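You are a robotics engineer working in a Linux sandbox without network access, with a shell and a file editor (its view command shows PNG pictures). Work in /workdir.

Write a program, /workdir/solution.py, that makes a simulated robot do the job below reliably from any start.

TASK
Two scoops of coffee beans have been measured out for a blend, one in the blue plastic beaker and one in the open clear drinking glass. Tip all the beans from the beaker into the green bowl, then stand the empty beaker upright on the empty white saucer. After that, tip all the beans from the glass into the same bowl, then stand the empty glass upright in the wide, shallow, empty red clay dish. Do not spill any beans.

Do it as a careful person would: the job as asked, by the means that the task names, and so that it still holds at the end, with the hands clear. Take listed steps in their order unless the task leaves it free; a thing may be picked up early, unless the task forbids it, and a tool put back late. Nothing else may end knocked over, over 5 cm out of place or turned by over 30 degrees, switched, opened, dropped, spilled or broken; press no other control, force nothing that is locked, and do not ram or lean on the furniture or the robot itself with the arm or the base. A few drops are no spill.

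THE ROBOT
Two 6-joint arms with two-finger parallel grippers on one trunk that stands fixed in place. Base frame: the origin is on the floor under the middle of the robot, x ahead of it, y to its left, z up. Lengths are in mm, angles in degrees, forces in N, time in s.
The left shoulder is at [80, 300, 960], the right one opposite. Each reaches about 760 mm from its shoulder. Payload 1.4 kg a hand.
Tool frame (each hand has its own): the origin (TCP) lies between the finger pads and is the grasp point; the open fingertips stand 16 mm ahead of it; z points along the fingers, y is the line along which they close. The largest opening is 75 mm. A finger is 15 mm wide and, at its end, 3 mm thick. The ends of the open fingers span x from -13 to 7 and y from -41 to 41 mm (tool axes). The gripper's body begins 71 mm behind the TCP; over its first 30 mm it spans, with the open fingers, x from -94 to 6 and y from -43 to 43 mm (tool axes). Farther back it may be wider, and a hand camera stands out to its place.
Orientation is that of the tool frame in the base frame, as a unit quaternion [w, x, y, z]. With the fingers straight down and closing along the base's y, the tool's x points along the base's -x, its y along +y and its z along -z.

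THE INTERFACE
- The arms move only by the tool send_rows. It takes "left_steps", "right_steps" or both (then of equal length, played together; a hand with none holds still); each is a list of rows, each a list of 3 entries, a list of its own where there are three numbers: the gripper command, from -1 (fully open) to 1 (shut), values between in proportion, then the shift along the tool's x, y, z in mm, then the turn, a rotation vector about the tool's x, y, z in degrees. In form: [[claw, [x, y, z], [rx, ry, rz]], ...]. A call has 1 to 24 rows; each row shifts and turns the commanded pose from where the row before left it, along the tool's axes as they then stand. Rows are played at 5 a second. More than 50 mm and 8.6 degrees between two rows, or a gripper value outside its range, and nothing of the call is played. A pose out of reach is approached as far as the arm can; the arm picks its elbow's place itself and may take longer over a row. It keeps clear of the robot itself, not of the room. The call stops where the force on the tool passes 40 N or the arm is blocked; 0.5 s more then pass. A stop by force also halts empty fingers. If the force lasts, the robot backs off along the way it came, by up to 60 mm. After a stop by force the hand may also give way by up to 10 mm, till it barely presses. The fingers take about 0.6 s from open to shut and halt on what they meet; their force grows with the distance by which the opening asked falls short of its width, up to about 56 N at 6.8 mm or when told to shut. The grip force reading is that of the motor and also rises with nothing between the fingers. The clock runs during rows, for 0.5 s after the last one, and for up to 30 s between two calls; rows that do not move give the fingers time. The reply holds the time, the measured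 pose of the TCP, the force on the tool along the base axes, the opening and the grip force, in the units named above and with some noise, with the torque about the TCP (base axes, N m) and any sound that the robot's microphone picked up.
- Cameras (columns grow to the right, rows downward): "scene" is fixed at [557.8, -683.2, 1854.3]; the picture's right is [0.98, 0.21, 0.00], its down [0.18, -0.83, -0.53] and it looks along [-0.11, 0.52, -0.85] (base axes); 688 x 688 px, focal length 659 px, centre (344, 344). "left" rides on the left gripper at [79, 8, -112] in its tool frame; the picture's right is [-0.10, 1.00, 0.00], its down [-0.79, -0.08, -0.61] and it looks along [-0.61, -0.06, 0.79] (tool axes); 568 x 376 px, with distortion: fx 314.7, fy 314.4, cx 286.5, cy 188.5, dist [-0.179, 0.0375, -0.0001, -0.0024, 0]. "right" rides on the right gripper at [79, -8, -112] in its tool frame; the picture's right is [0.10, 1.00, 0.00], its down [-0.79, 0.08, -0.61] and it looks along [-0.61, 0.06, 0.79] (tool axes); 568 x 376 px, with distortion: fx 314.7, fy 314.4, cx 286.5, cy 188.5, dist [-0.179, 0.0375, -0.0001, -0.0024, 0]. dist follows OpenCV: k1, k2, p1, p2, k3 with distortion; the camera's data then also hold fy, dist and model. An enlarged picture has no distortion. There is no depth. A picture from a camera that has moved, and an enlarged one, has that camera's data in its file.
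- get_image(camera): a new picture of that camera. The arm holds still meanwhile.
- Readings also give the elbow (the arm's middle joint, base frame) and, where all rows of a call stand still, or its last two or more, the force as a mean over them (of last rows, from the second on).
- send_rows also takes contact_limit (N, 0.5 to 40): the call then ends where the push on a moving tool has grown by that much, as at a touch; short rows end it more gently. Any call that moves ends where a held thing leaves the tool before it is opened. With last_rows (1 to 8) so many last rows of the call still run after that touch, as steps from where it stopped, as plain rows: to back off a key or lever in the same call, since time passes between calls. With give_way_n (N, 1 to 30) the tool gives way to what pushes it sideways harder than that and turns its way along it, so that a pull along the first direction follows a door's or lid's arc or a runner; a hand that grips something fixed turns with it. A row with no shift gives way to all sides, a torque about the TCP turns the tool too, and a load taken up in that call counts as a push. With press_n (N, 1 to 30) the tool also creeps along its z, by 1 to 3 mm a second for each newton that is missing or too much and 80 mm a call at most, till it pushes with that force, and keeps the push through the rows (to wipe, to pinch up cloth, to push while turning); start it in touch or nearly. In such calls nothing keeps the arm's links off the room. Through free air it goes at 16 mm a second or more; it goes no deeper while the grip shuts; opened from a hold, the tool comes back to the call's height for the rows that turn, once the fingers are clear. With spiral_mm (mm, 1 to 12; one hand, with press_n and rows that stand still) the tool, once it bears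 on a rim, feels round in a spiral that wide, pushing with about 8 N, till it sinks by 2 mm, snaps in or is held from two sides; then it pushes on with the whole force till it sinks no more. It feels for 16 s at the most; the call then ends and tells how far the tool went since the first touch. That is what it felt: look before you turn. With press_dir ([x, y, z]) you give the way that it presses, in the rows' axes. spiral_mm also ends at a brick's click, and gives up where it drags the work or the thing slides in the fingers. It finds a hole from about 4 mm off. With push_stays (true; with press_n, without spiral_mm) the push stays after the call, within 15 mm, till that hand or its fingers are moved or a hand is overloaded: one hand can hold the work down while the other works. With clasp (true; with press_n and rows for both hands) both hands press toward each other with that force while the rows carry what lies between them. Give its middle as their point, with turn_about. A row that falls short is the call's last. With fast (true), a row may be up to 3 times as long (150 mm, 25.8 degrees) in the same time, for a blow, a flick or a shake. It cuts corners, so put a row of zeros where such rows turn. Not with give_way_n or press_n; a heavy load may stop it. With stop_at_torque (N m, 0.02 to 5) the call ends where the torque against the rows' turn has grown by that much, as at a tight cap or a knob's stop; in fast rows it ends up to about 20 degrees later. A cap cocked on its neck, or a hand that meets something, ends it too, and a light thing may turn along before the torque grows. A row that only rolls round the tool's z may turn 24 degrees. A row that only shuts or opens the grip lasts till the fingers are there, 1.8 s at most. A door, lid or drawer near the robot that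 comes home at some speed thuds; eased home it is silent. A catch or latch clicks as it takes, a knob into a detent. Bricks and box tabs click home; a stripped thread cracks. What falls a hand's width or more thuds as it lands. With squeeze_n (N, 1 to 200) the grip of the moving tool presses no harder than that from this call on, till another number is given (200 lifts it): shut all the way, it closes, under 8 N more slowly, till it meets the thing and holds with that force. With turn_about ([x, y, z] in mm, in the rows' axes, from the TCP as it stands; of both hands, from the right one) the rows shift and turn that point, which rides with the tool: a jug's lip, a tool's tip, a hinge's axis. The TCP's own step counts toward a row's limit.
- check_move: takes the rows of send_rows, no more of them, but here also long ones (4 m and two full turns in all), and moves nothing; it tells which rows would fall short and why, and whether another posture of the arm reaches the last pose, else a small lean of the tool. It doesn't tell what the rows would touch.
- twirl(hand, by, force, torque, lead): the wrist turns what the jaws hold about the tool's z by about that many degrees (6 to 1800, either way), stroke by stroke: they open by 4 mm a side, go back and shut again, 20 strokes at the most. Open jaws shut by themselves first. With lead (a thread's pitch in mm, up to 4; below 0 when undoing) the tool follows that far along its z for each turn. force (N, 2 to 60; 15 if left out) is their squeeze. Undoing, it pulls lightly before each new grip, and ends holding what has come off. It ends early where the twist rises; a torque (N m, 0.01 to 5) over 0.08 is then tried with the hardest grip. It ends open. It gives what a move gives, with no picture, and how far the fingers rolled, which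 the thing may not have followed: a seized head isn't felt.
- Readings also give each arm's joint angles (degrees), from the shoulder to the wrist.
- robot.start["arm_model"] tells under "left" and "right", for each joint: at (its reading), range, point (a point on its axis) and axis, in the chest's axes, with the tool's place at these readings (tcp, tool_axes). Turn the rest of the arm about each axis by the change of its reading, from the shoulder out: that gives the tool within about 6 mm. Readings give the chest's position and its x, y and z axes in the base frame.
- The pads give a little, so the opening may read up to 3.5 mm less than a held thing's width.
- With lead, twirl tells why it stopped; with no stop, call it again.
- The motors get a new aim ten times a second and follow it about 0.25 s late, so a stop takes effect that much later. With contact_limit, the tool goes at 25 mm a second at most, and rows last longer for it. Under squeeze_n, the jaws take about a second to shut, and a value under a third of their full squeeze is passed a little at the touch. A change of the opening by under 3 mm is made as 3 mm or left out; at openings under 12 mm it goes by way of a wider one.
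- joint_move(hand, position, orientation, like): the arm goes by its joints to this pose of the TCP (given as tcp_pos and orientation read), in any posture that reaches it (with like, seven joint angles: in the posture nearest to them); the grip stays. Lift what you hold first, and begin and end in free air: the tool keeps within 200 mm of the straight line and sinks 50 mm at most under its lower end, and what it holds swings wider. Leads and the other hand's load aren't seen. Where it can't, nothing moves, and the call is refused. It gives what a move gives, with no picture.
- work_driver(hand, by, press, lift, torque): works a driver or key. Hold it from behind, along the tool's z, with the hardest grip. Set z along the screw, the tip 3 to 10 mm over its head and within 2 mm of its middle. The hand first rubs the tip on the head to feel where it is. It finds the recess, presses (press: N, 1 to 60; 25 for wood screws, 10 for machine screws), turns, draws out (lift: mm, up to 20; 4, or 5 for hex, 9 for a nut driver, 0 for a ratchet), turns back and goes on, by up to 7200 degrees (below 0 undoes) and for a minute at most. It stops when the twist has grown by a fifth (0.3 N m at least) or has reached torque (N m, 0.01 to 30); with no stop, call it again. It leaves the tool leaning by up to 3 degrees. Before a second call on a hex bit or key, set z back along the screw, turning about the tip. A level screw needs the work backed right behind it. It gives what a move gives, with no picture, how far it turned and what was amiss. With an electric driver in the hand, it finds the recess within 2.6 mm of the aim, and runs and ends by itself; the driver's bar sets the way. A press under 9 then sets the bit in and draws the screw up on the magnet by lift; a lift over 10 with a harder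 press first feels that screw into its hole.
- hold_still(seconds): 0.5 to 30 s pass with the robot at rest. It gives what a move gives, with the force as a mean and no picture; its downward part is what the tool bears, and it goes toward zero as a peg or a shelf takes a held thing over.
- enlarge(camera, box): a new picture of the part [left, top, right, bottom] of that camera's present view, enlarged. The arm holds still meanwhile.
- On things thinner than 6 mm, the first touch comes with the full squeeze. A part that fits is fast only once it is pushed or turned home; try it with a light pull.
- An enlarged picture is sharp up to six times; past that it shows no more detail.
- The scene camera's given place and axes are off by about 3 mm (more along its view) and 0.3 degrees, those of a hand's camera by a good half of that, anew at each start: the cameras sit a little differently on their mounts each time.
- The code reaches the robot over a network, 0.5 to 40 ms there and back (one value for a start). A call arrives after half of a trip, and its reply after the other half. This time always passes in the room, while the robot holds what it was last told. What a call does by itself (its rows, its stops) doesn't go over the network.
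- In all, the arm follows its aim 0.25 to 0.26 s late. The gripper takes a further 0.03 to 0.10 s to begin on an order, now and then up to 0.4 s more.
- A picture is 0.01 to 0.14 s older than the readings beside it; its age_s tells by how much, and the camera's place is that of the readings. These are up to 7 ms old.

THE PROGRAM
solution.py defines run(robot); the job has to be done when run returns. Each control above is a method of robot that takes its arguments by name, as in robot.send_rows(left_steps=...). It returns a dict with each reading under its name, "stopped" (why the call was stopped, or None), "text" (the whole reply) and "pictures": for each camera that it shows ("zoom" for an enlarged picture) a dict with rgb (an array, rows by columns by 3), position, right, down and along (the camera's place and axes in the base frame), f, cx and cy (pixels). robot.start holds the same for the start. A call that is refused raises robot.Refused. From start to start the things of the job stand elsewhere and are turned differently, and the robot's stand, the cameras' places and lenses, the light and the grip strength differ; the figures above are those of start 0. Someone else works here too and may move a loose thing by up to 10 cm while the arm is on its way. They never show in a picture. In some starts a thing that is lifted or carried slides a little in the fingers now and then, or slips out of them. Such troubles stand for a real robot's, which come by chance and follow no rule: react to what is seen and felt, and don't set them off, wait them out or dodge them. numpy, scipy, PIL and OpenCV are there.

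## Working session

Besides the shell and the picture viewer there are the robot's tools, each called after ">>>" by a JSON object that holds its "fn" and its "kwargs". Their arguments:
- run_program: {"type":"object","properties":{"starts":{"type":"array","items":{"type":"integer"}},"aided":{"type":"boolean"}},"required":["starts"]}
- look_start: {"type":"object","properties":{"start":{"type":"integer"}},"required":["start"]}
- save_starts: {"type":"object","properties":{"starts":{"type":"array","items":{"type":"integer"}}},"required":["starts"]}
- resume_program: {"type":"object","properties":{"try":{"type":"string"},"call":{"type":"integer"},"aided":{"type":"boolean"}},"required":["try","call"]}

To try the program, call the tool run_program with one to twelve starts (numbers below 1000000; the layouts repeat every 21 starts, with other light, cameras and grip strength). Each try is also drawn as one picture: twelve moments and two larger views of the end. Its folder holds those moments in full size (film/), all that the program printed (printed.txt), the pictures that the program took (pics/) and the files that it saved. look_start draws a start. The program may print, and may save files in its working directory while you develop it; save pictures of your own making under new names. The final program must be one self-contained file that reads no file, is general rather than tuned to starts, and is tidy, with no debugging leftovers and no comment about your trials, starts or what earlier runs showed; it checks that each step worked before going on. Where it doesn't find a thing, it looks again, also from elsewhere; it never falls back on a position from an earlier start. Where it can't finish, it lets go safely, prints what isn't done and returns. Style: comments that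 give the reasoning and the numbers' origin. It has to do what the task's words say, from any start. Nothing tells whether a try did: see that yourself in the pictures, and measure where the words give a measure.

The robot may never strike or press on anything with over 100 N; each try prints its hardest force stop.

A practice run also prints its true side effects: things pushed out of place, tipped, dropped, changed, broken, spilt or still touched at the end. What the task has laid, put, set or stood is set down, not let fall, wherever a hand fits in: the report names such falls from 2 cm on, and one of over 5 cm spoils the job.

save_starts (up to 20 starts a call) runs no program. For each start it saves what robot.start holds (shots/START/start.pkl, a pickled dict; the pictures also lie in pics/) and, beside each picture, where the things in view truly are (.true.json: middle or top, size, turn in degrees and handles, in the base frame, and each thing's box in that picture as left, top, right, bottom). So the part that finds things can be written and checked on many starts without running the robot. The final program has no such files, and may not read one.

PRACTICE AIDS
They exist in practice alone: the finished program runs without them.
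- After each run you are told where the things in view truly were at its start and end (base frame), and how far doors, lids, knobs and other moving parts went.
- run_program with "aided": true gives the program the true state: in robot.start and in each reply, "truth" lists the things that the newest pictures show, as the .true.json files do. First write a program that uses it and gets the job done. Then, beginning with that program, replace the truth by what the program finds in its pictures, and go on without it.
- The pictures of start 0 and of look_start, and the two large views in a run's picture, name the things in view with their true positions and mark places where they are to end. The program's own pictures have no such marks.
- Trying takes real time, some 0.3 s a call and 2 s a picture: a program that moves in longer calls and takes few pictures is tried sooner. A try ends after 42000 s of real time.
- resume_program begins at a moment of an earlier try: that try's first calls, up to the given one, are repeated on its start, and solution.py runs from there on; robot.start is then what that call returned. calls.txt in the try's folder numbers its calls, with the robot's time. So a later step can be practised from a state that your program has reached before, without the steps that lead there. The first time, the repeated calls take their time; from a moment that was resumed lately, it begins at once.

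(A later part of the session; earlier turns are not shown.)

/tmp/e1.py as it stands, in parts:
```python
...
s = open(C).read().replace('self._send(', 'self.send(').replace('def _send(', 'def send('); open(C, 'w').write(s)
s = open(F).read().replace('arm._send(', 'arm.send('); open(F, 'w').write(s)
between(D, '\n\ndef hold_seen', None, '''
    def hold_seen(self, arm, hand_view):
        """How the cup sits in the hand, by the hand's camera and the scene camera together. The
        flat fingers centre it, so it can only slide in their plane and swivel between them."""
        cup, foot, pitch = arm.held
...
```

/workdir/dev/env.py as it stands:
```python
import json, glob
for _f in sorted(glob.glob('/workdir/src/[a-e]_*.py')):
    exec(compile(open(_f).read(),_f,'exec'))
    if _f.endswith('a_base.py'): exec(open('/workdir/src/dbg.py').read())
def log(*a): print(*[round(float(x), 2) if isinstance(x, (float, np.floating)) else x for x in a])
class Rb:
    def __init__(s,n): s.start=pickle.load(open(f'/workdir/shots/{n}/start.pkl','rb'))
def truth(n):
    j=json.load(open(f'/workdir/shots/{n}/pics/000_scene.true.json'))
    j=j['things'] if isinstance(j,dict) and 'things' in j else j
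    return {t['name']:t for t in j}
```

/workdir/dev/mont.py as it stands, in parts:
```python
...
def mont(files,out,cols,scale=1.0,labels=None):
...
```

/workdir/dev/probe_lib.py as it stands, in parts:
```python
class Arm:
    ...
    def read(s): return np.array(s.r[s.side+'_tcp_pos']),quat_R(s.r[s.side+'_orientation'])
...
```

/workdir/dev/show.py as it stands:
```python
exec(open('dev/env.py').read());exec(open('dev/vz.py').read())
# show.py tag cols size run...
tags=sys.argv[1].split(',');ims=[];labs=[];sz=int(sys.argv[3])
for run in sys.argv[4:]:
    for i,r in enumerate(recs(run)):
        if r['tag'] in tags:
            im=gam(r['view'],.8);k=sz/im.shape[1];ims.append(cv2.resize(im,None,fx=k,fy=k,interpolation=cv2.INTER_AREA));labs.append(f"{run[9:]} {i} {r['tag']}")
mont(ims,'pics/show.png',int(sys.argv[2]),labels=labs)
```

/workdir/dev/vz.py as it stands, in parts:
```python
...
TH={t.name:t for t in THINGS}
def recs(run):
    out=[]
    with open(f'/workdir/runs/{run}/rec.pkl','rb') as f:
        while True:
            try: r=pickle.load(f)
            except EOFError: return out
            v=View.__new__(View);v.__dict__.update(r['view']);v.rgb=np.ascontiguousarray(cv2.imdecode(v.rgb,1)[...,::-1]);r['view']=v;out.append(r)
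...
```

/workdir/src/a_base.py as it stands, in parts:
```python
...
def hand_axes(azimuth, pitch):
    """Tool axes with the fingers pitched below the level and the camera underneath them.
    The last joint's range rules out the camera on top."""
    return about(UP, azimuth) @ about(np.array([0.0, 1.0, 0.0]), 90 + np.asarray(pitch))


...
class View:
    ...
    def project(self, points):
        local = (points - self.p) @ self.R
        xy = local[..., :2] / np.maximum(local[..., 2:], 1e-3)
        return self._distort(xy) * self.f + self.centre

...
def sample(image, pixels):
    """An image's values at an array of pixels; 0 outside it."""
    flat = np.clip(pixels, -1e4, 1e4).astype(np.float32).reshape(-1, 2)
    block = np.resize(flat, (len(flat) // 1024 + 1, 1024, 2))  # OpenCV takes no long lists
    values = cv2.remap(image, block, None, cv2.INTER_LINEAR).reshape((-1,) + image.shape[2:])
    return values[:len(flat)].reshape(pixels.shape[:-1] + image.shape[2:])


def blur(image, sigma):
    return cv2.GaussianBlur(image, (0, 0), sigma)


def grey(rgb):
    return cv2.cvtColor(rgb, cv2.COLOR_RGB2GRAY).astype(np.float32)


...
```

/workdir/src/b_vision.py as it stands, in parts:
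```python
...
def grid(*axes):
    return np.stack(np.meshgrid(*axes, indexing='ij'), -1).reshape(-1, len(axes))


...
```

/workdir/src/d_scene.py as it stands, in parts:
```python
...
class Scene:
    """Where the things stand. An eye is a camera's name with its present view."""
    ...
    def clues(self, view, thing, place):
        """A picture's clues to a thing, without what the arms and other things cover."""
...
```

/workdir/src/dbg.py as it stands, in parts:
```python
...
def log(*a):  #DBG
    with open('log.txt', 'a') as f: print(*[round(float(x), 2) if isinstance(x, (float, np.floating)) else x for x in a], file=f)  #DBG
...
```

```bash
cd /workdir && cat > dev/lg.sh <<'E'
#!/bin/bash
# lg.sh run pattern before after : compact log lines round a pattern
grep -v -e '  check' -e '  search' runs/$1/log.txt | grep -B${3:-5} -A${4:-2} -m${5:-1} -e "$2" | sed -e 's/droop \[[^]]*\]//' -e 's/ sd \[.*//' | tr -s ' ' | cut -c1-210
E
chmod +x dev/lg.sh; dev/lg.sh 009_start4 SETBACK 22 1; echo; dev/lg.sh 009_start2 SETBACK 10 4; echo; for r in 4 2; do grep -o ' op [0-9.]\+' runs/009_start$r/log.txt | uniq -c | tr -s ' \n' ' '; echo; done
```

```text
 show 28.99 -40 45 540 182.5 [ 199. -120.3 900. ] 0
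 l t 120.3 n 22 at [ 492.2 -38.3 1088.7] miss [ 3.5 -2.6 0.3] [ 0.2 -0.6 0.9 -1.8 1.6 -0.5] q [21.5 50.6 44.1 24.5 17.7 30.4] F [1.4, -0.9, 1.3] op 61.6 
 l t 121.6 n 4 at [ 479.2 -53.6 1083.4] miss [ 2.9 -2.7 -4.9] [ 0.2 -0.4 1.7 -2.2 1.3 -0.1] q [23.5 50.8 44.9 24.1 17.4 30.8] F [-6.1, 2.2, -2.4] op 61.6 
 l t 123.1 n 4 at [ 466. -68.4 1082.6] miss [ 2.6 -2.6 -5.5] [ 0.2 -0. 0.9 -1.1 1.1 -0.8] q [25.5 51.2 44.1 25.2 17.2 30.1] F [-13.2, 4.3, -5.4] op 61.6 
 l t 127.9 n 21 at [ 620.3 108.3 1090.1] miss [ 0.6 -1.4 -1.2] [ 0.2 0.2 0. -0.3 0.4 -0.1] q [ 21.6 35.2 53.9 34.7 86.9 -52.3] F [5.2, -2.7, 1.8] op 61.4 
 l t 131.0 n 13 at [ 654.2 88.8 1031. ] miss [-0.1 -0.8 2. ] [ 0.2 -0.3 0.4 -0.6 0.6 -0.1] q [ 24.4 44.8 52.1 29.9 93.3 -72.5] F [4.3, -0.2, 3.5] op 61.4 
 l t 133.5 n 10 at [ 651.6 85.9 1026.8] miss [-0.7 -0.2 1.7] [ 0.1 -0.4 0.7 -0.6 0.3 0.1] q [ 26.5 46.1 51. 32.1 99.9 -80.6] F [-3.0, 1.1, -0.2] op 61.4 
 l t 136.1 n 10 at [ 648.3 80.3 1022.5] miss [-1.1 -1.3 -0.3] [ 0.2 -0.1 0.2 -0.1 0.3 0.2] q [ 29. 48.4 48.6 34.7 107.8 -87.9] F [-6.9, 3.9, -2.7] op 61.4 
 l t 138.4 n 9 at [ 654.1 70.5 1038.8] miss [-0.5 -1.6 5.6] [ 0.3 -0.3 0. -0.5 0.6 -0. ] q [ 31.3 49.6 48.4 29.6 116.1 -94.8] F [0.4, -0.2, 1.7] op 61.4 
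 l t 139.1 n 1 at [ 654.5 73.5 1031.8] miss [-0.2 1.4 -1.4] [-0. 0.1 0. 0.3 0.3 -0.1] q [ 31. 50. 48.4 30.4 115.8 -94.9] F [-0.5, 0.5, 0.0] op 61.4 
 l t 141.6 n 10 at [ 641.7 69.8 1036.2] miss [-0.1 -0.4 -8.3] [ 0. 0.5 0.4 0. -0.1 -0.1] q [ 33.5 49.6 50.2 30.8 124.3 -101.8] F [2.3, -0.9, -0.8] op 61.4 
 l t 142.3 n 1 at [ 641.6 69.8 1038. ] miss [-0.2 -0.5 -6.4] [ 0. 0.3 0.5 -0.1 -0.1 -0.4] q [ 33.5 49.4 50.3 30.7 124.3 -102.1] F [0.6, 0.6, -2.7] op 61.4 
 l t 144.1 n 6 at [ 648.5 64. 1055.2] miss [-0.1 1.2 1.6] [-0.1 -0.2 -0. 0.2 -0.1 0. ] q [ 34.2 51.7 45.8 29.7 128. -105.9] F [-6.3, 5.0, -1.8] op 61.4 
 l t 146.0 n 7 at [ 638.2 62.7 1057.5] miss [ 0.7 -0.8 2.2] [-0. 0.1 -0.5 0.1 -0.2 -0.3] q [ 35.7 52.5 44.3 33.1 133.6 -108.8] F [-6.8, 6.8, -2.5] op 61.4 
STATE tilt (array([49. , -1.1, 7.2]), 123, [660.0, 94.0, 1086.0], [1026.0, 1146.0]) believed [12.5 0. 13.1] 114.98 bowl [[634.0, 25.0, 938.0], 94.0]
 l t 150.3 n 19 at [ 628. 107.3 1050.4] miss [ 1.5 -0.1 -1.6] [ 0.1 0.5 -0.5 0.1 0.5 -0.5] q [ 21.5 39.3 53.4 35.1 87. -52.7] F [4.1, -2.1, -1.1] op 61.4 
 show 28.99 -40 45 540 182.5 [ 199. -120.3 900. ] 0
 l t 155.3 n 22 at [ 493.4 -36.8 1086.4] miss [ 4.7 -1.2 -2.1] [-0. 0.5 -0.8 -0. 1.1 -0.9] q [21.3 51.7 42.4 26.3 17.2 30. ] F [-9.3, 2.8, -3.6] op 61.4 
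 l t 156.7 n 4 at [ 480.9 -52.3 1087.1] miss [ 4.5 -1.4 -1.2] [-0. 0.4 -0.6 -0.6 0.9 -0.8] q [23.3 51.6 42.6 25.7 17. 30.1] F [4.9, -0.6, 0.9] op 61.4 
 l t 158.0 n 4 at [ 467.2 -67.1 1085.3] miss [ 3.8 -1.4 -2.8] [-0. 0.5 -0.4 -0.5 0.7 -0.4] q [25.3 51.7 42.8 25.8 16.8 30.5] F [-4.5, 1.8, -2.0] op 61.4 
 pour 54.39 to 130 step 12.0 turn -35,-50,-55,-60,-40 spout -60,-50,-45,-40,-45 pull 0,10,10,10,20 rise 59,16,28,37,59 slack 8,7,8,6,4
 l t 162.9 n 21 at [ 576.8 3.2 1091.5] miss [ -48.2 -103.8 -1.8] [ 2. 4.3 -4. -4.5 -26.7 35. ] q [ 22.3 41.3 46.1 32.8 55. -21. ] F [11.1, -4.2, 4.8] op 36.9 stopped in row 13 (left hand): the held thing left t
SETBACK the beaker slipped out of the fingers
 l t 164.0 n 3 at [ 576.1 4.7 1090.4] miss [-0.7 1.4 -1. ] [-0.1 0. -0.1 0.6 0. 0. ] q [ 22.2 41.3 46. 33.4 55. -21. ] F [-3.0, -0.5, -1.7] op 74.9 

 sight left [ 16.1 28. 96.9 -13.7 78.9 -6.4] innov [-0.2 1.9 0.6] [ 0.1 0.2 -0.1]
STATE in (array([13.9, -0.4, 11.8]), 0, [623.0, 114.0, 945.0], [900.0, 990.0]) believed None 0.0 bowl [[560.0, -12.0, 938.0], -176.0]
 l t 56.2 n 3 at [609.6 119.3 963. ] miss [ 0.1 -0.1 1. ] [ 0. -0.1 -0.1 0. 0. -0.2] q [ 16.1 28. 96.6 -13.2 78.9 -6.4] F [-4.7, 1.7, -1.6] op 61.9 
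 l t 58.4 n 8 at [606.4 119.8 983.8] miss [-1.9 0.5 -8.1] [ 0. 0.5 -0.2 1.2 0. -0. ] q [ 16.1 25.5 96.5 -12. 78.9 -6.2] F [8.6, -1.4, -1.1] op 61.9 
 l t 59.1 n 1 at [608.7 119.5 990.6] miss [ 0.4 0.1 -1.3] [ 0. 0.2 -0.3 0.3 0.1 -0.1] q [ 16.1 25.2 96.4 -12.9 79. -6.3] F [0.6, 0.8, -2.1] op 61.9 
 sight left [ 16.1 25.2 96.4 -12.9 79. -6.3] FAILED
 hold beaker [55. 0. 29.4] 20.95 rating 0.78 was [55.4 -0. 30.3] 23.95
STATE lifted (array([14.2, -0.3, 12.1]), 2, [623.0, 114.0, 973.0], [926.0, 1020.0]) believed [12.9 0. 13.3] 0.91 bowl [[560.0, -12.0, 938.0], -176.0]
 pour 32.82 to 135 step 12.0 turn -25,-40,-60,-80,-70 spout -45,-45,-35,-25,-25 pull 0,0,0,0,20 rise 58,14,16,18,38 slack 17,12,10,8,10
 l t 64.1 n 17 at [ 596.5 120.4 1094.5] miss [72. 39.4 1.1] [-12.9 -3.2 25.4 -52.1 -10.2 42.2] q [ 16.3 15.1 96.2 -14.3 79.3 -6.1] F [-3.1, 1.1, -1.1] op 26.0 stopped in row 6 (left hand): the held thing left t
SETBACK the beaker slipped out of the fingers
 l t 65.2 n 3 at [ 596.9 121.6 1094.5] miss [0.4 1.2 0. ] [-0.1 0. 0. 0. 0.1 0. ] q [ 16.2 15.1 96.2 -14.3 79.4 -6.1] F [-2.1, 0.9, 1.2] op 75.0 
 l t 70.6 n 24 at [ 332.4 479.2 1085. ] miss [ 0.3 -0.7 3.1] [ 0.2 -0.4 -0.1 -0.2 0.2 -0. ] q [-33.9 -27.1 117.8 29. 88.1 -2.5] F [-0.8, 1.0, -1.2] op 75.0 
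 l t 72.7 n 8 at [ 188.5 483.3 1049.2] miss [-0.6 -0.9 4.2] [-0.2 -0.5 -0.5 0.4 -0.3 -0.4] q [-54.4 -43.9 126. 46.9 91. -1.4] F [4.3, 0.3, 4.1] op 75.0 
PLACES {'bowl': [551.0, -8.5, 900.0], 'saucer': [555.5, 342.0, 900.0], 'dish': [572.0, -352.0, 900.0], 'glass': [484.5, -194.0, 900.0], 'beaker': [603.5, 116.5, 900.0]}

 16 op 74.9 3 op 61.6 9 op 62.4 17 op 61.6 14 op 61.4 1 op 36.9 18 op 74.9 
 16 op 75.0 3 op 61.9 1 op 26.0 9 op 75.0 1 op 61.4 3 op 60.7 2 op 60.6 1 op 60.7 9 op 60.6 9 op 60.2 1 op 60.0 2 op 60.1 53 op 60.0 14 op 75.0 19 op 63.5 25 op 63.1 24 op 62.9 13 op 62.6 4 op 74.6 
```

View /workdir/runs/009_start4/film.png

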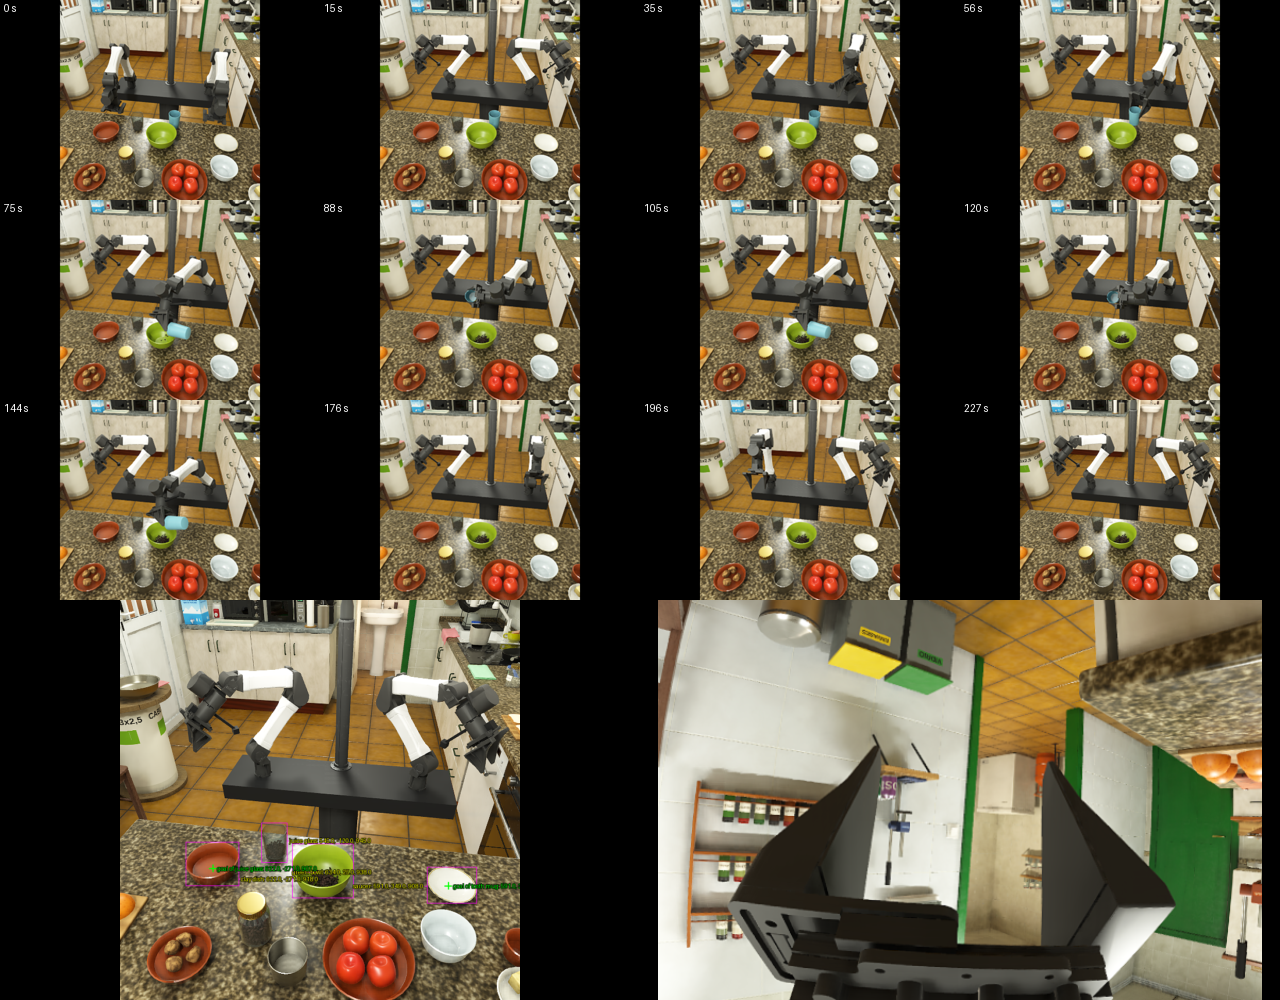

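```bash
cd /workdir && for r in 4 2; do grep -e STATE -e ' hold' -e SETBACK runs/009_start$r/log.txt | sed -e 's/ bowl .*//' -e 's/array//' | tr -s ' ' | cut -c1-170; echo; done; dev/lg.sh 009_start4 'STATE lifted' 9 12 | sed -e 's/ q \[[^]]*\]//'; python3 dev/show.py show 9 210 009_start4 009_start2
```

```text
STATE in (([12.8, -0.4, 12.2]), 0, [502.0, 78.0, 945.0], [900.0, 990.0]) believed None 0.0
 hold beaker [53.7 0. 31.1] 23.53 rating 0.79 was [55.3 -0. 29.8] 24.28
STATE lifted (([14.3, -0.5, 12. ]), 3, [503.0, 77.0, 974.0], [927.0, 1022.0]) believed [12.5 0. 13.1] 2.92
STATE tilt (([47.5, -1.7, 9.5]), 115, [668.0, 104.0, 1061.0], [1005.0, 1118.0]) believed [12.5 0. 13.1] 105.31
STATE tilt (([48.4, -1.3, 7.5]), 119, [670.0, 95.0, 1082.0], [1026.0, 1139.0]) believed [12.5 0. 13.1] 110.29
STATE tilt (([49. , -1.1, 7.2]), 123, [660.0, 94.0, 1086.0], [1026.0, 1146.0]) believed [12.5 0. 13.1] 114.98
SETBACK the beaker slipped out of the fingers

STATE in (([13.9, -0.4, 11.8]), 0, [623.0, 114.0, 945.0], [900.0, 990.0]) believed None 0.0
 hold beaker [55. 0. 29.4] 20.95 rating 0.78 was [55.4 -0. 30.3] 23.95
STATE lifted (([14.2, -0.3, 12.1]), 2, [623.0, 114.0, 973.0], [926.0, 1020.0]) believed [12.9 0. 13.3] 0.91
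SETBACK the beaker slipped out of the fingers
STATE in (([14.7, -0.6, 11.7]), 0, [613.0, 114.0, 945.0], [900.0, 990.0]) believed None 0.0
 hold beaker [53.3 -0.8 29.8] 24.13 rating 0.77 was [55.3 -0. 29.8] 24.13
STATE lifted (([15.7, -1.3, 10.7]), 3, [611.0, 113.0, 976.0], [929.0, 1023.0]) believed [12.3 0. 11.4] 3.33
STATE tilt (([13. , -1.1, 9.4]), 105, [600.0, 28.0, 1034.0], [983.0, 1084.0]) believed [12.3 0. 11.4] 104.75
STATE tilt (([10. , 0.3, 10.2]), 108, [589.0, 30.0, 1036.0], [981.0, 1090.0]) believed [12.3 0. 11.4] 110.3
STATE tilt (([11.6, -0.1, 9.1]), 113, [593.0, 23.0, 1047.0], [989.0, 1104.0]) believed [12.3 0. 11.4] 115.13
 hold beaker [49.7 0. 32.6] 27.13 rating 0.79 was [53.3 -0. 29.8] 24.13
 hold beaker [49.7 0. 32.6] 27.13 rating 0.83 was [49.7 0. 32.6] 27.13
STATE tilt (([10.2, -0.6, 9.6]), 75, [599.0, 52.0, 1021.0], [976.0, 1066.0]) believed [ 9.7 0. 12.1] 74.92
STATE tilt (([11.1, -0. , 9.2]), 85, [602.0, 45.0, 1019.0], [978.0, 1060.0]) believed [ 9.7 0. 12.1] 84.86
STATE tilt (([10.1, -1.2, 11.1]), 94, [604.0, 37.0, 1024.0], [982.0, 1067.0]) believed [ 9.7 0. 12.1] 95.05
STATE tilt (([ 9.5, -0.5, 11.5]), 104, [602.0, 27.0, 1038.0], [987.0, 1089.0]) believed [ 9.7 0. 12.1] 105.05
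STATE tilt (([10.6, 0.2, 10.6]), 109, [591.0, 30.0, 1044.0], [990.0, 1099.0]) believed [ 9.7 0. 12.1] 109.59
STATE tilt (([ 9.6, -0.2, 11.6]), 114, [596.0, 22.0, 1051.0], [994.0, 1109.0]) believed [ 9.7 0. 12.1] 115.08
STATE tilt (([10.9, -0.8, 10.4]), 119, [580.0, 28.0, 1065.0], [1006.0, 1125.0]) believed [ 9.7 0. 12.1] 119.99
STATE tilt (([10. , 0.3, 9.6]), 124, [583.0, 21.0, 1077.0], [1017.0, 1137.0]) believed [ 9.7 0. 12.1] 124.86
STATE tilt (([10.9, 0.3, 9.7]), 129, [564.0, 28.0, 1073.0], [1011.0, 1135.0]) believed [ 9.7 0. 12.1] 129.87
STATE tilt (([11.6, 1. , 9.7]), 134, [567.0, 19.0, 1092.0], [1031.0, 1153.0]) believed [ 9.7 0. 12.1] 134.74
STATE shaken (([11.4, 0.5, 9.5]), 135, [565.0, 21.0, 1092.0], [1031.0, 1153.0]) believed [ 9.7 0. 12.1] 135.15
STATE high (([10.6, -0.2, 9.6]), 8, [559.0, 337.0, 1010.0], [958.0, 1061.0]) believed [ 9.7 0. 12.1] 7.09
 hold beaker [47.5 0. 35. ] 30.88 rating 0.8 was [49.7 0. 32.6] 27.13
STATE high (([11. , -0.5, 10.5]), 5, [560.0, 338.0, 1010.0], [961.0, 1059.0]) believed [ 8.8 0. 11.9] 7.44
STATE hover (([10.8, -0. , 9.9]), 1, [563.0, 338.0, 966.0], [920.0, 1011.0]) believed [ 8.8 0. 11.9] 1.93
STATE pressed (([10.3, -0.5, 10.1]), 2, [567.0, 338.0, 951.0], [904.0, 997.0]) believed [ 8.8 0. 11.9] 0.64
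STATE down (([11.3, -0.3, 10. ]), 1, [566.0, 338.0, 951.0], [905.0, 997.0]) believed [ 8.8 0. 11.9] 1.03
STATE left (([-13.1, -1. , 74.6]), 0, [565.0, 338.0, 950.0], [905.0, 995.0]) believed None 0.0
STATE in (([5.6, 0.9, 5.8]), 0, [493.0, -197.0, 945.0], [900.0, 990.0]) believed None 0.0
 hold glass [46.3 0.8 27.4] 28.38 rating 0.52 was [46.3 0. 26.7] 28.38
STATE lifted (([ 7. , -0.8, 5. ]), 3, [490.0, -198.0, 972.0], [925.0, 1019.0]) believed [6.7 0. 6. ] 3.08
STATE tilt (([8.1, 1.5, 5.5]), 105, [597.0, -53.0, 1042.0], [989.0, 1094.0]) believed [6.7 0. 6. ] 104.8
STATE tilt (([5. , 1. , 8.1]), 108, [596.0, -48.0, 1048.0], [995.0, 1102.0]) believed [6.7 0. 6. ] 110.0
STATE tilt (([5.2, 1. , 6.6]), 113, [583.0, -51.0, 1056.0], [1002.0, 1110.0]) believed [6.7 0. 6. ] 115.29
 hold glass [35.9 0.8 34.6] 36.63 rating 0.54 was [46.3 0. 27.4] 28.38
 hold glass [36.6 0. 33.1] 36.63 rating 0.55 was [35.9 0. 34.6] 36.63
STATE tilt (([3.2, 1. , 7.7]), 78, [619.0, -63.0, 1019.0], [966.0, 1073.0]) believed [0.5 0. 6.2] 75.24
STATE tilt (([3.3, 0.7, 7.6]), 88, [613.0, -61.0, 1017.0], [972.0, 1061.0]) believed [0.5 0. 6.2] 84.88
STATE tilt (([2.8, 0.9, 7.8]), 98, [610.0, -54.0, 1033.0], [986.0, 1081.0]) believed [0.5 0. 6.2] 95.08
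STATE tilt (([2.5, 0.2, 7. ]), 108, [603.0, -49.0, 1049.0], [997.0, 1101.0]) believed [0.5 0. 6.2] 104.88
STATE tilt (([2. , 0.7, 7.5]), 113, [588.0, -55.0, 1058.0], [1004.0, 1112.0]) believed [0.5 0. 6.2] 109.74
STATE tilt (([1.9, 0.8, 8.2]), 118, [591.0, -50.0, 1071.0], [1013.0, 1130.0]) believed [0.5 0. 6.2] 114.8
STATE tilt (([2.6, 0.4, 8.2]), 123, [580.0, -51.0, 1074.0], [1016.0, 1132.0]) believed [0.5 0. 6.2] 119.8
STATE tilt (([1.6, 0.5, 7.1]), 128, [578.0, -47.0, 1088.0], [1026.0, 1151.0]) believed [0.5 0. 6.2] 124.79
STATE tilt (([1.7, 0.2, 7.5]), 133, [568.0, -46.0, 1088.0], [1027.0, 1150.0]) believed [0.5 0. 6.2] 129.75
STATE tilt (([ 3. , -0.1, 6.9]), 138, [556.0, -47.0, 1092.0], [1031.0, 1152.0]) believed [0.5 0. 6.2] 134.35
STATE shaken (([ 1.7, -0.5, 7.8]), 138, [557.0, -47.0, 1093.0], [1033.0, 1153.0]) believed [0.5 0. 6.2] 134.37
STATE high (([-1.2, 0.1, 6.6]), 6, [579.0, -355.0, 1009.0], [960.0, 1058.0]) believed [0.5 0. 6.2] 6.43
 hold glass [35. 0. 32.4] 33.63 rating 0.68 was [36.6 0. 33.1] 36.63
STATE hover (([-1. , 0.9, 6.2]), 2, [582.0, -354.0, 968.0], [922.0, 1014.0]) believed [-2.4 0. 7.5] 1.24
STATE pressed (([-1.3, 1.2, 6.1]), 0, [585.0, -354.0, 949.0], [904.0, 995.0]) believed [-2.4 0. 7.5] 3.01
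STATE down (([-1.3, 1.2, 5.9]), 0, [585.0, -354.0, 949.0], [904.0, 995.0]) believed [-2.4 0. 7.5] 2.91
STATE left (([-34.3, 3.8, 62.1]), 0, [585.0, -354.0, 949.0], [904.0, 994.0]) believed None 0.0

 sight left [ 27.2 5.9 126.4 -17. 92.6 2.5] FAILED
 l t 51.5 n 6 at [490.9 87. 961.7] miss [-0.6 0.7 -0.3] [ 0. -0.1 0.1 0.2 0.1 -0.2] F [-3.9, 1.4, 1.3] op 74.9 
 sight left [ 27.2 12. 120.5 -17. 92.7 2.6] FAILED
STATE in (array([12.8, -0.4, 12.2]), 0, [502.0, 78.0, 945.0], [900.0, 990.0]) believed None 0.0 bowl [[634.0, 25.0, 938.0], 94.0]
 l t 53.6 n 3 at [492. 85.8 962.7] miss [ 0.4 -0.5 0.7] [ 0.1 0.1 -0.5 0.7 0.2 -0.2] F [-3.8, 2.8, 1.0] op 61.6 
 l t 55.6 n 7 at [490. 86.2 988.3] miss [-0.6 -0.4 -3.5] [ 0.1 0.4 -0.4 1. 0.1 -0.1] F [2.2, -0.6, -2.2] op 61.6 
 l t 56.3 n 1 at [491.7 86.2 991.7] miss [ 1.1 -0.3 -0.2] [ 0. 0.3 -0.4 0.3 0.1 -0.1] F [1.5, -0.8, -2.7] op 61.6 
 sight left [ 27.2 8.8 120. -16.9 92.7 2.7] FAILED
 hold beaker [53.7 0. 31.1] 23.53 rating 0.79 was [55.3 -0. 29.8] 24.28
STATE lifted (array([14.3, -0.5, 12. ]), 3, [503.0, 77.0, 974.0], [927.0, 1022.0]) believed [12.5 0. 13.1] 2.92 bowl [[634.0, 25.0, 938.0], 94.0]
 pour 54.03 to 130 step 12.0 turn -30,-50,-55,-60,-40 spout -60,-50,-45,-40,-45 pull 0,10,10,10,20 rise 59,16,28,37,59 slack 10,8,8,6,4
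 l t 62.7 n 19 at [ 619.6 110.5 1092.5] miss [ 0.1 0.7 -0.6] [-0.1 -0.2 0.5 -0.5 -0. 0.3] F [-12.7, 4.1, -7.3] op 62.4 
 l t 65.8 n 13 at [ 653.9 90.7 1034. ] miss [-0.7 1.4 2.7] [-0.2 -0.4 0. 0.2 -0.3 0.6] F [-2.0, 2.2, -0.7] op 62.4 
 l t 66.5 n 1 at [ 654.8 89. 1031.1] miss [ 0.2 -0.3 -0.1] [ 0. 0. 0. -0.1 -0. -0.1] F [-4.6, 1.3, -0.6] op 62.4 
 sight left [ 24.2 45.1 51.7 30.4 92.7 -72.5] innov [ 2.4 0.2 -2.6] [ 0.1 0.5 -0.1]
 l t 69.6 n 10 at [ 652.7 85.4 1023.5] miss [ 0.5 -0.8 -1.6] [ 0. 0.2 0.1 -0.3 -0.1 0.2] F [-6.0, 3.7, -2.2] op 62.4 
 l t 72.1 n 10 at [ 650.3 80. 1019.3] miss [ 0.9 -1.6 -3.5] [ 0. 0.6 -0.6 0.3 -0.3 -0.2] F [-9.6, 7.1, -3.7] op 62.4 
 l t 72.8 n 1 at [ 650. 80.5 1019. ] miss [ 0.5 -1.2 -3.8] [ 0.1 0.2 0.5 -0.7 0.2 -0.2] F [12.4, -7.0, 1.6] op 62.4 
 l t 75.1 n 9 at [ 653.9 72. 1029.9] miss [-0.8 -0.2 -3.2] [ 0.1 -0.1 0.8 -0.4 0.1 -0.1] F [-10.8, 6.6, -4.0] op 62.4 
 l t 77.7 n 10 at [ 642.8 69.4 1042.6] miss [ 1. -0.8 -1.9] [ 0. 0.4 -0.2 -0.2 0.1 -0.5] F [6.9, -4.4, 0.2] op 62.4 
STATE tilt (array([47.5, -1.7, 9.5]), 115, [668.0, 104.0, 1061.0], [1005.0, 1118.0]) believed [12.5 0. 13.1] 105.31 bowl [[634.0, 25.0, 938.0], 94.0]
 l t 81.6 n 17 at [ 629.3 107. 1050.3] miss [ 2.8 -0.5 -1.7] [ 0.2 0.6 -0.4 -0.4 0.9 -0.6] F [7.1, -2.7, 1.8] op 62.4 
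```

View /workdir/pics/show.png

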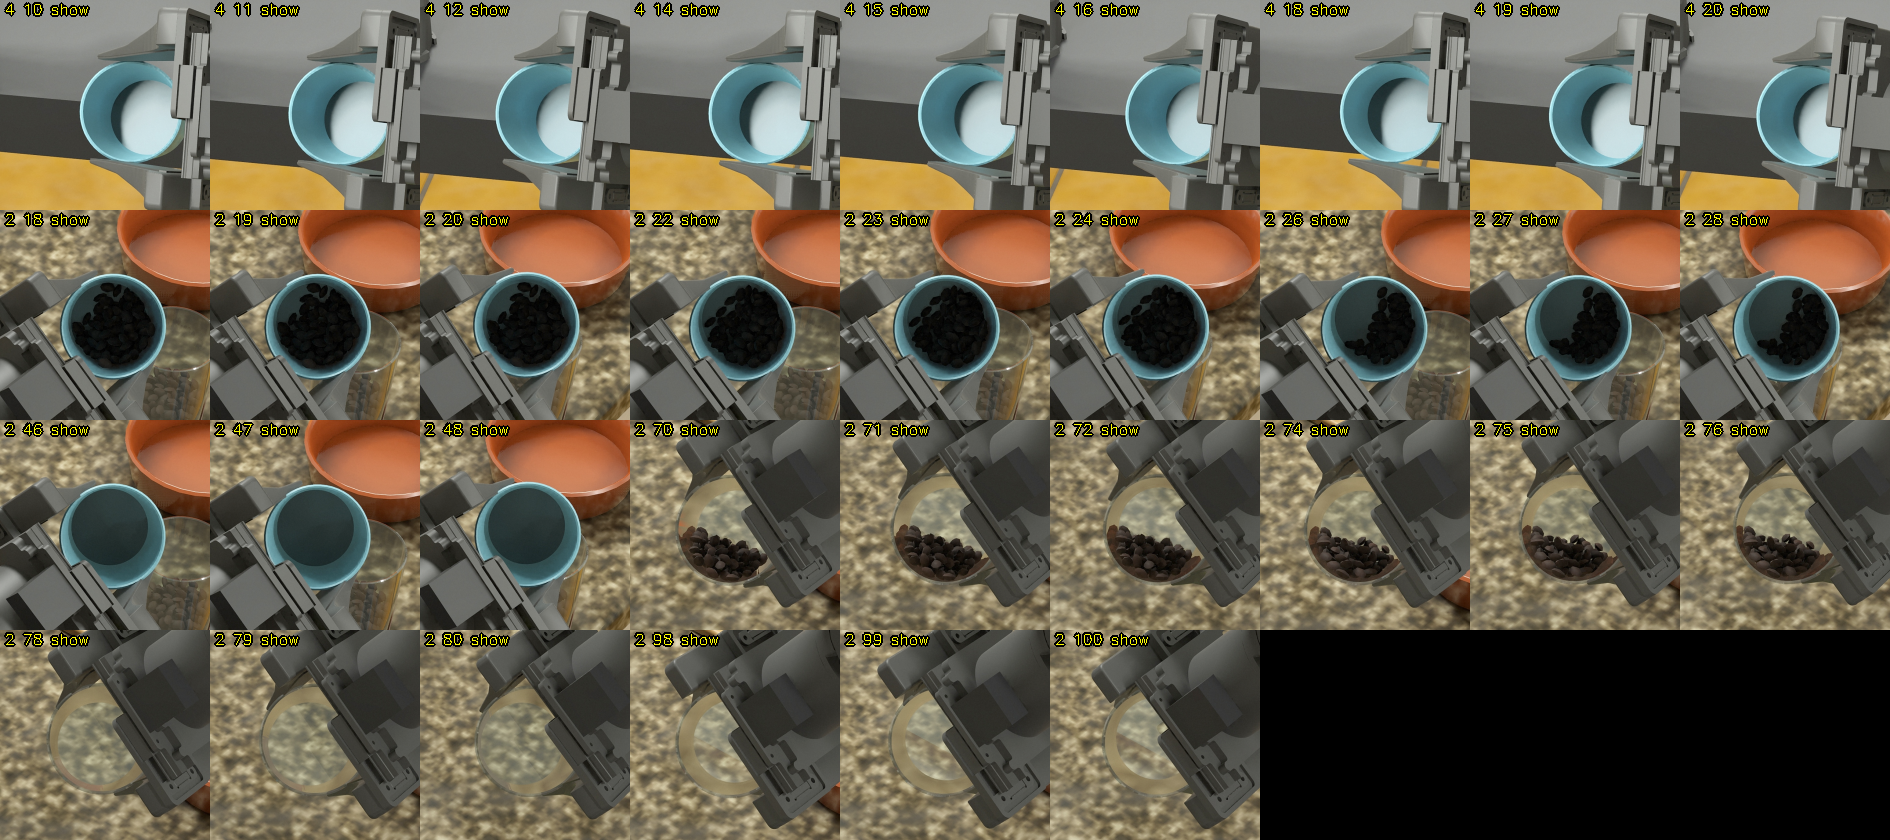

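```bash
cd /workdir && cat > dev/t32.py <<'E'
exec(open('dev/env.py').read());exec(open('dev/vz.py').read())
class FA:
    def __init__(s,r): s.r=r
    def shadow(s,t=None): return s.r['shadow']
ims=[];labs=[]
for run in sys.argv[1:]:
    RR=recs(run);gran=np.median([np.median(grey(r['view'].rgb)) for r in RR if r['tag']=='end tile'])
    S=[r for r in RR if r['tag']=='show']
    for k in range(0,len(S),3):
        P=[];Fr=[]
        for r in S[k:k+3]:
            p,R,_=r['pose'];n,foot,pitch=r['held'];cup=TH[n];v=r['view']
            sc=Scene.__new__(Scene);sc.arms={'a':FA(r)};sc.places={}
            free=sc.clues(v,cup,p).free
            g=grid(np.arange(-36,36,.5),np.arange(-36,36,.5),[cup.floor+4]).reshape(144,144,3)
            px=v.project(p+(foot+g@hand_axes(0,pitch))@R.T);P.append(blur(sample(v.rgb,px).astype(np.float32),1.5));Fr.append(sample(free,px))
        M=np.max(P,0);free=np.min(Fr,0)>.5;disc=np.linalg.norm(g[...,:2],axis=-1)<26
        val=M.max(-1)/gran;blue=(M[...,2]-M[...,0])/gran
        m=disc&free
        np.set_printoptions(precision=2)
        print(run,k,n,int(gran),'vis %.2f'%(m.sum()/disc.sum()),'val',np.percentile(val[m],[1,10,50,90]),'blue',np.percentile(blue[m],[1,10,50,90]))
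        im=(255*(M[...,::-1]/255)**.6).astype(np.uint8).copy();e=m.astype(np.uint8);im[(cv2.dilate(e,None)-e)>0]=(0,0,255);ims.append(cv2.resize(im,None,fx=1.2,fy=1.2));labs.append(str(k))
mont(ims,'pics/t32.png',11,labels=labs)
E
python3 dev/t32.py 009_start4 009_start2
```

```text
009_start4 0 beaker 132 vis 0.90 val [0.46 0.75 0.86 1.56] blue [-0.02  0.14  0.41  0.47]
009_start4 3 beaker 132 vis 0.90 val [0.4  0.73 0.86 1.56] blue [-0.02  0.15  0.41  0.47]
009_start4 6 beaker 132 vis 0.91 val [0.28 0.59 0.85 1.54] blue [-0.03  0.02  0.39  0.46]
009_start2 0 beaker 115 vis 0.88 val [0.03 0.04 0.07 0.32] blue [-0.02 -0.01  0.    0.08]
009_start2 3 beaker 115 vis 0.87 val [0.02 0.04 0.07 0.31] blue [-0.02 -0.01  0.    0.08]
009_start2 6 beaker 115 vis 0.86 val [0.03 0.04 0.19 0.38] blue [-0.02 -0.01  0.03  0.09]
009_start2 9 beaker 115 vis 0.82 val [0.25 0.26 0.32 0.44] blue [0.07 0.07 0.09 0.17]
009_start2 12 glass 115 vis 0.58 val [0.11 0.17 0.95 1.38] blue [-0.37 -0.32 -0.2  -0.06]
009_start2 15 glass 115 vis 0.58 val [0.1  0.18 1.04 1.32] blue [-0.37 -0.35 -0.27 -0.07]
009_start2 18 glass 115 vis 0.57 val [0.88 1.   1.15 1.34] blue [-0.36 -0.34 -0.3  -0.26]
009_start2 21 glass 115 vis 0.31 val [1.04 1.12 1.26 1.43] blue [-0.45 -0.4  -0.32 -0.25]
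```

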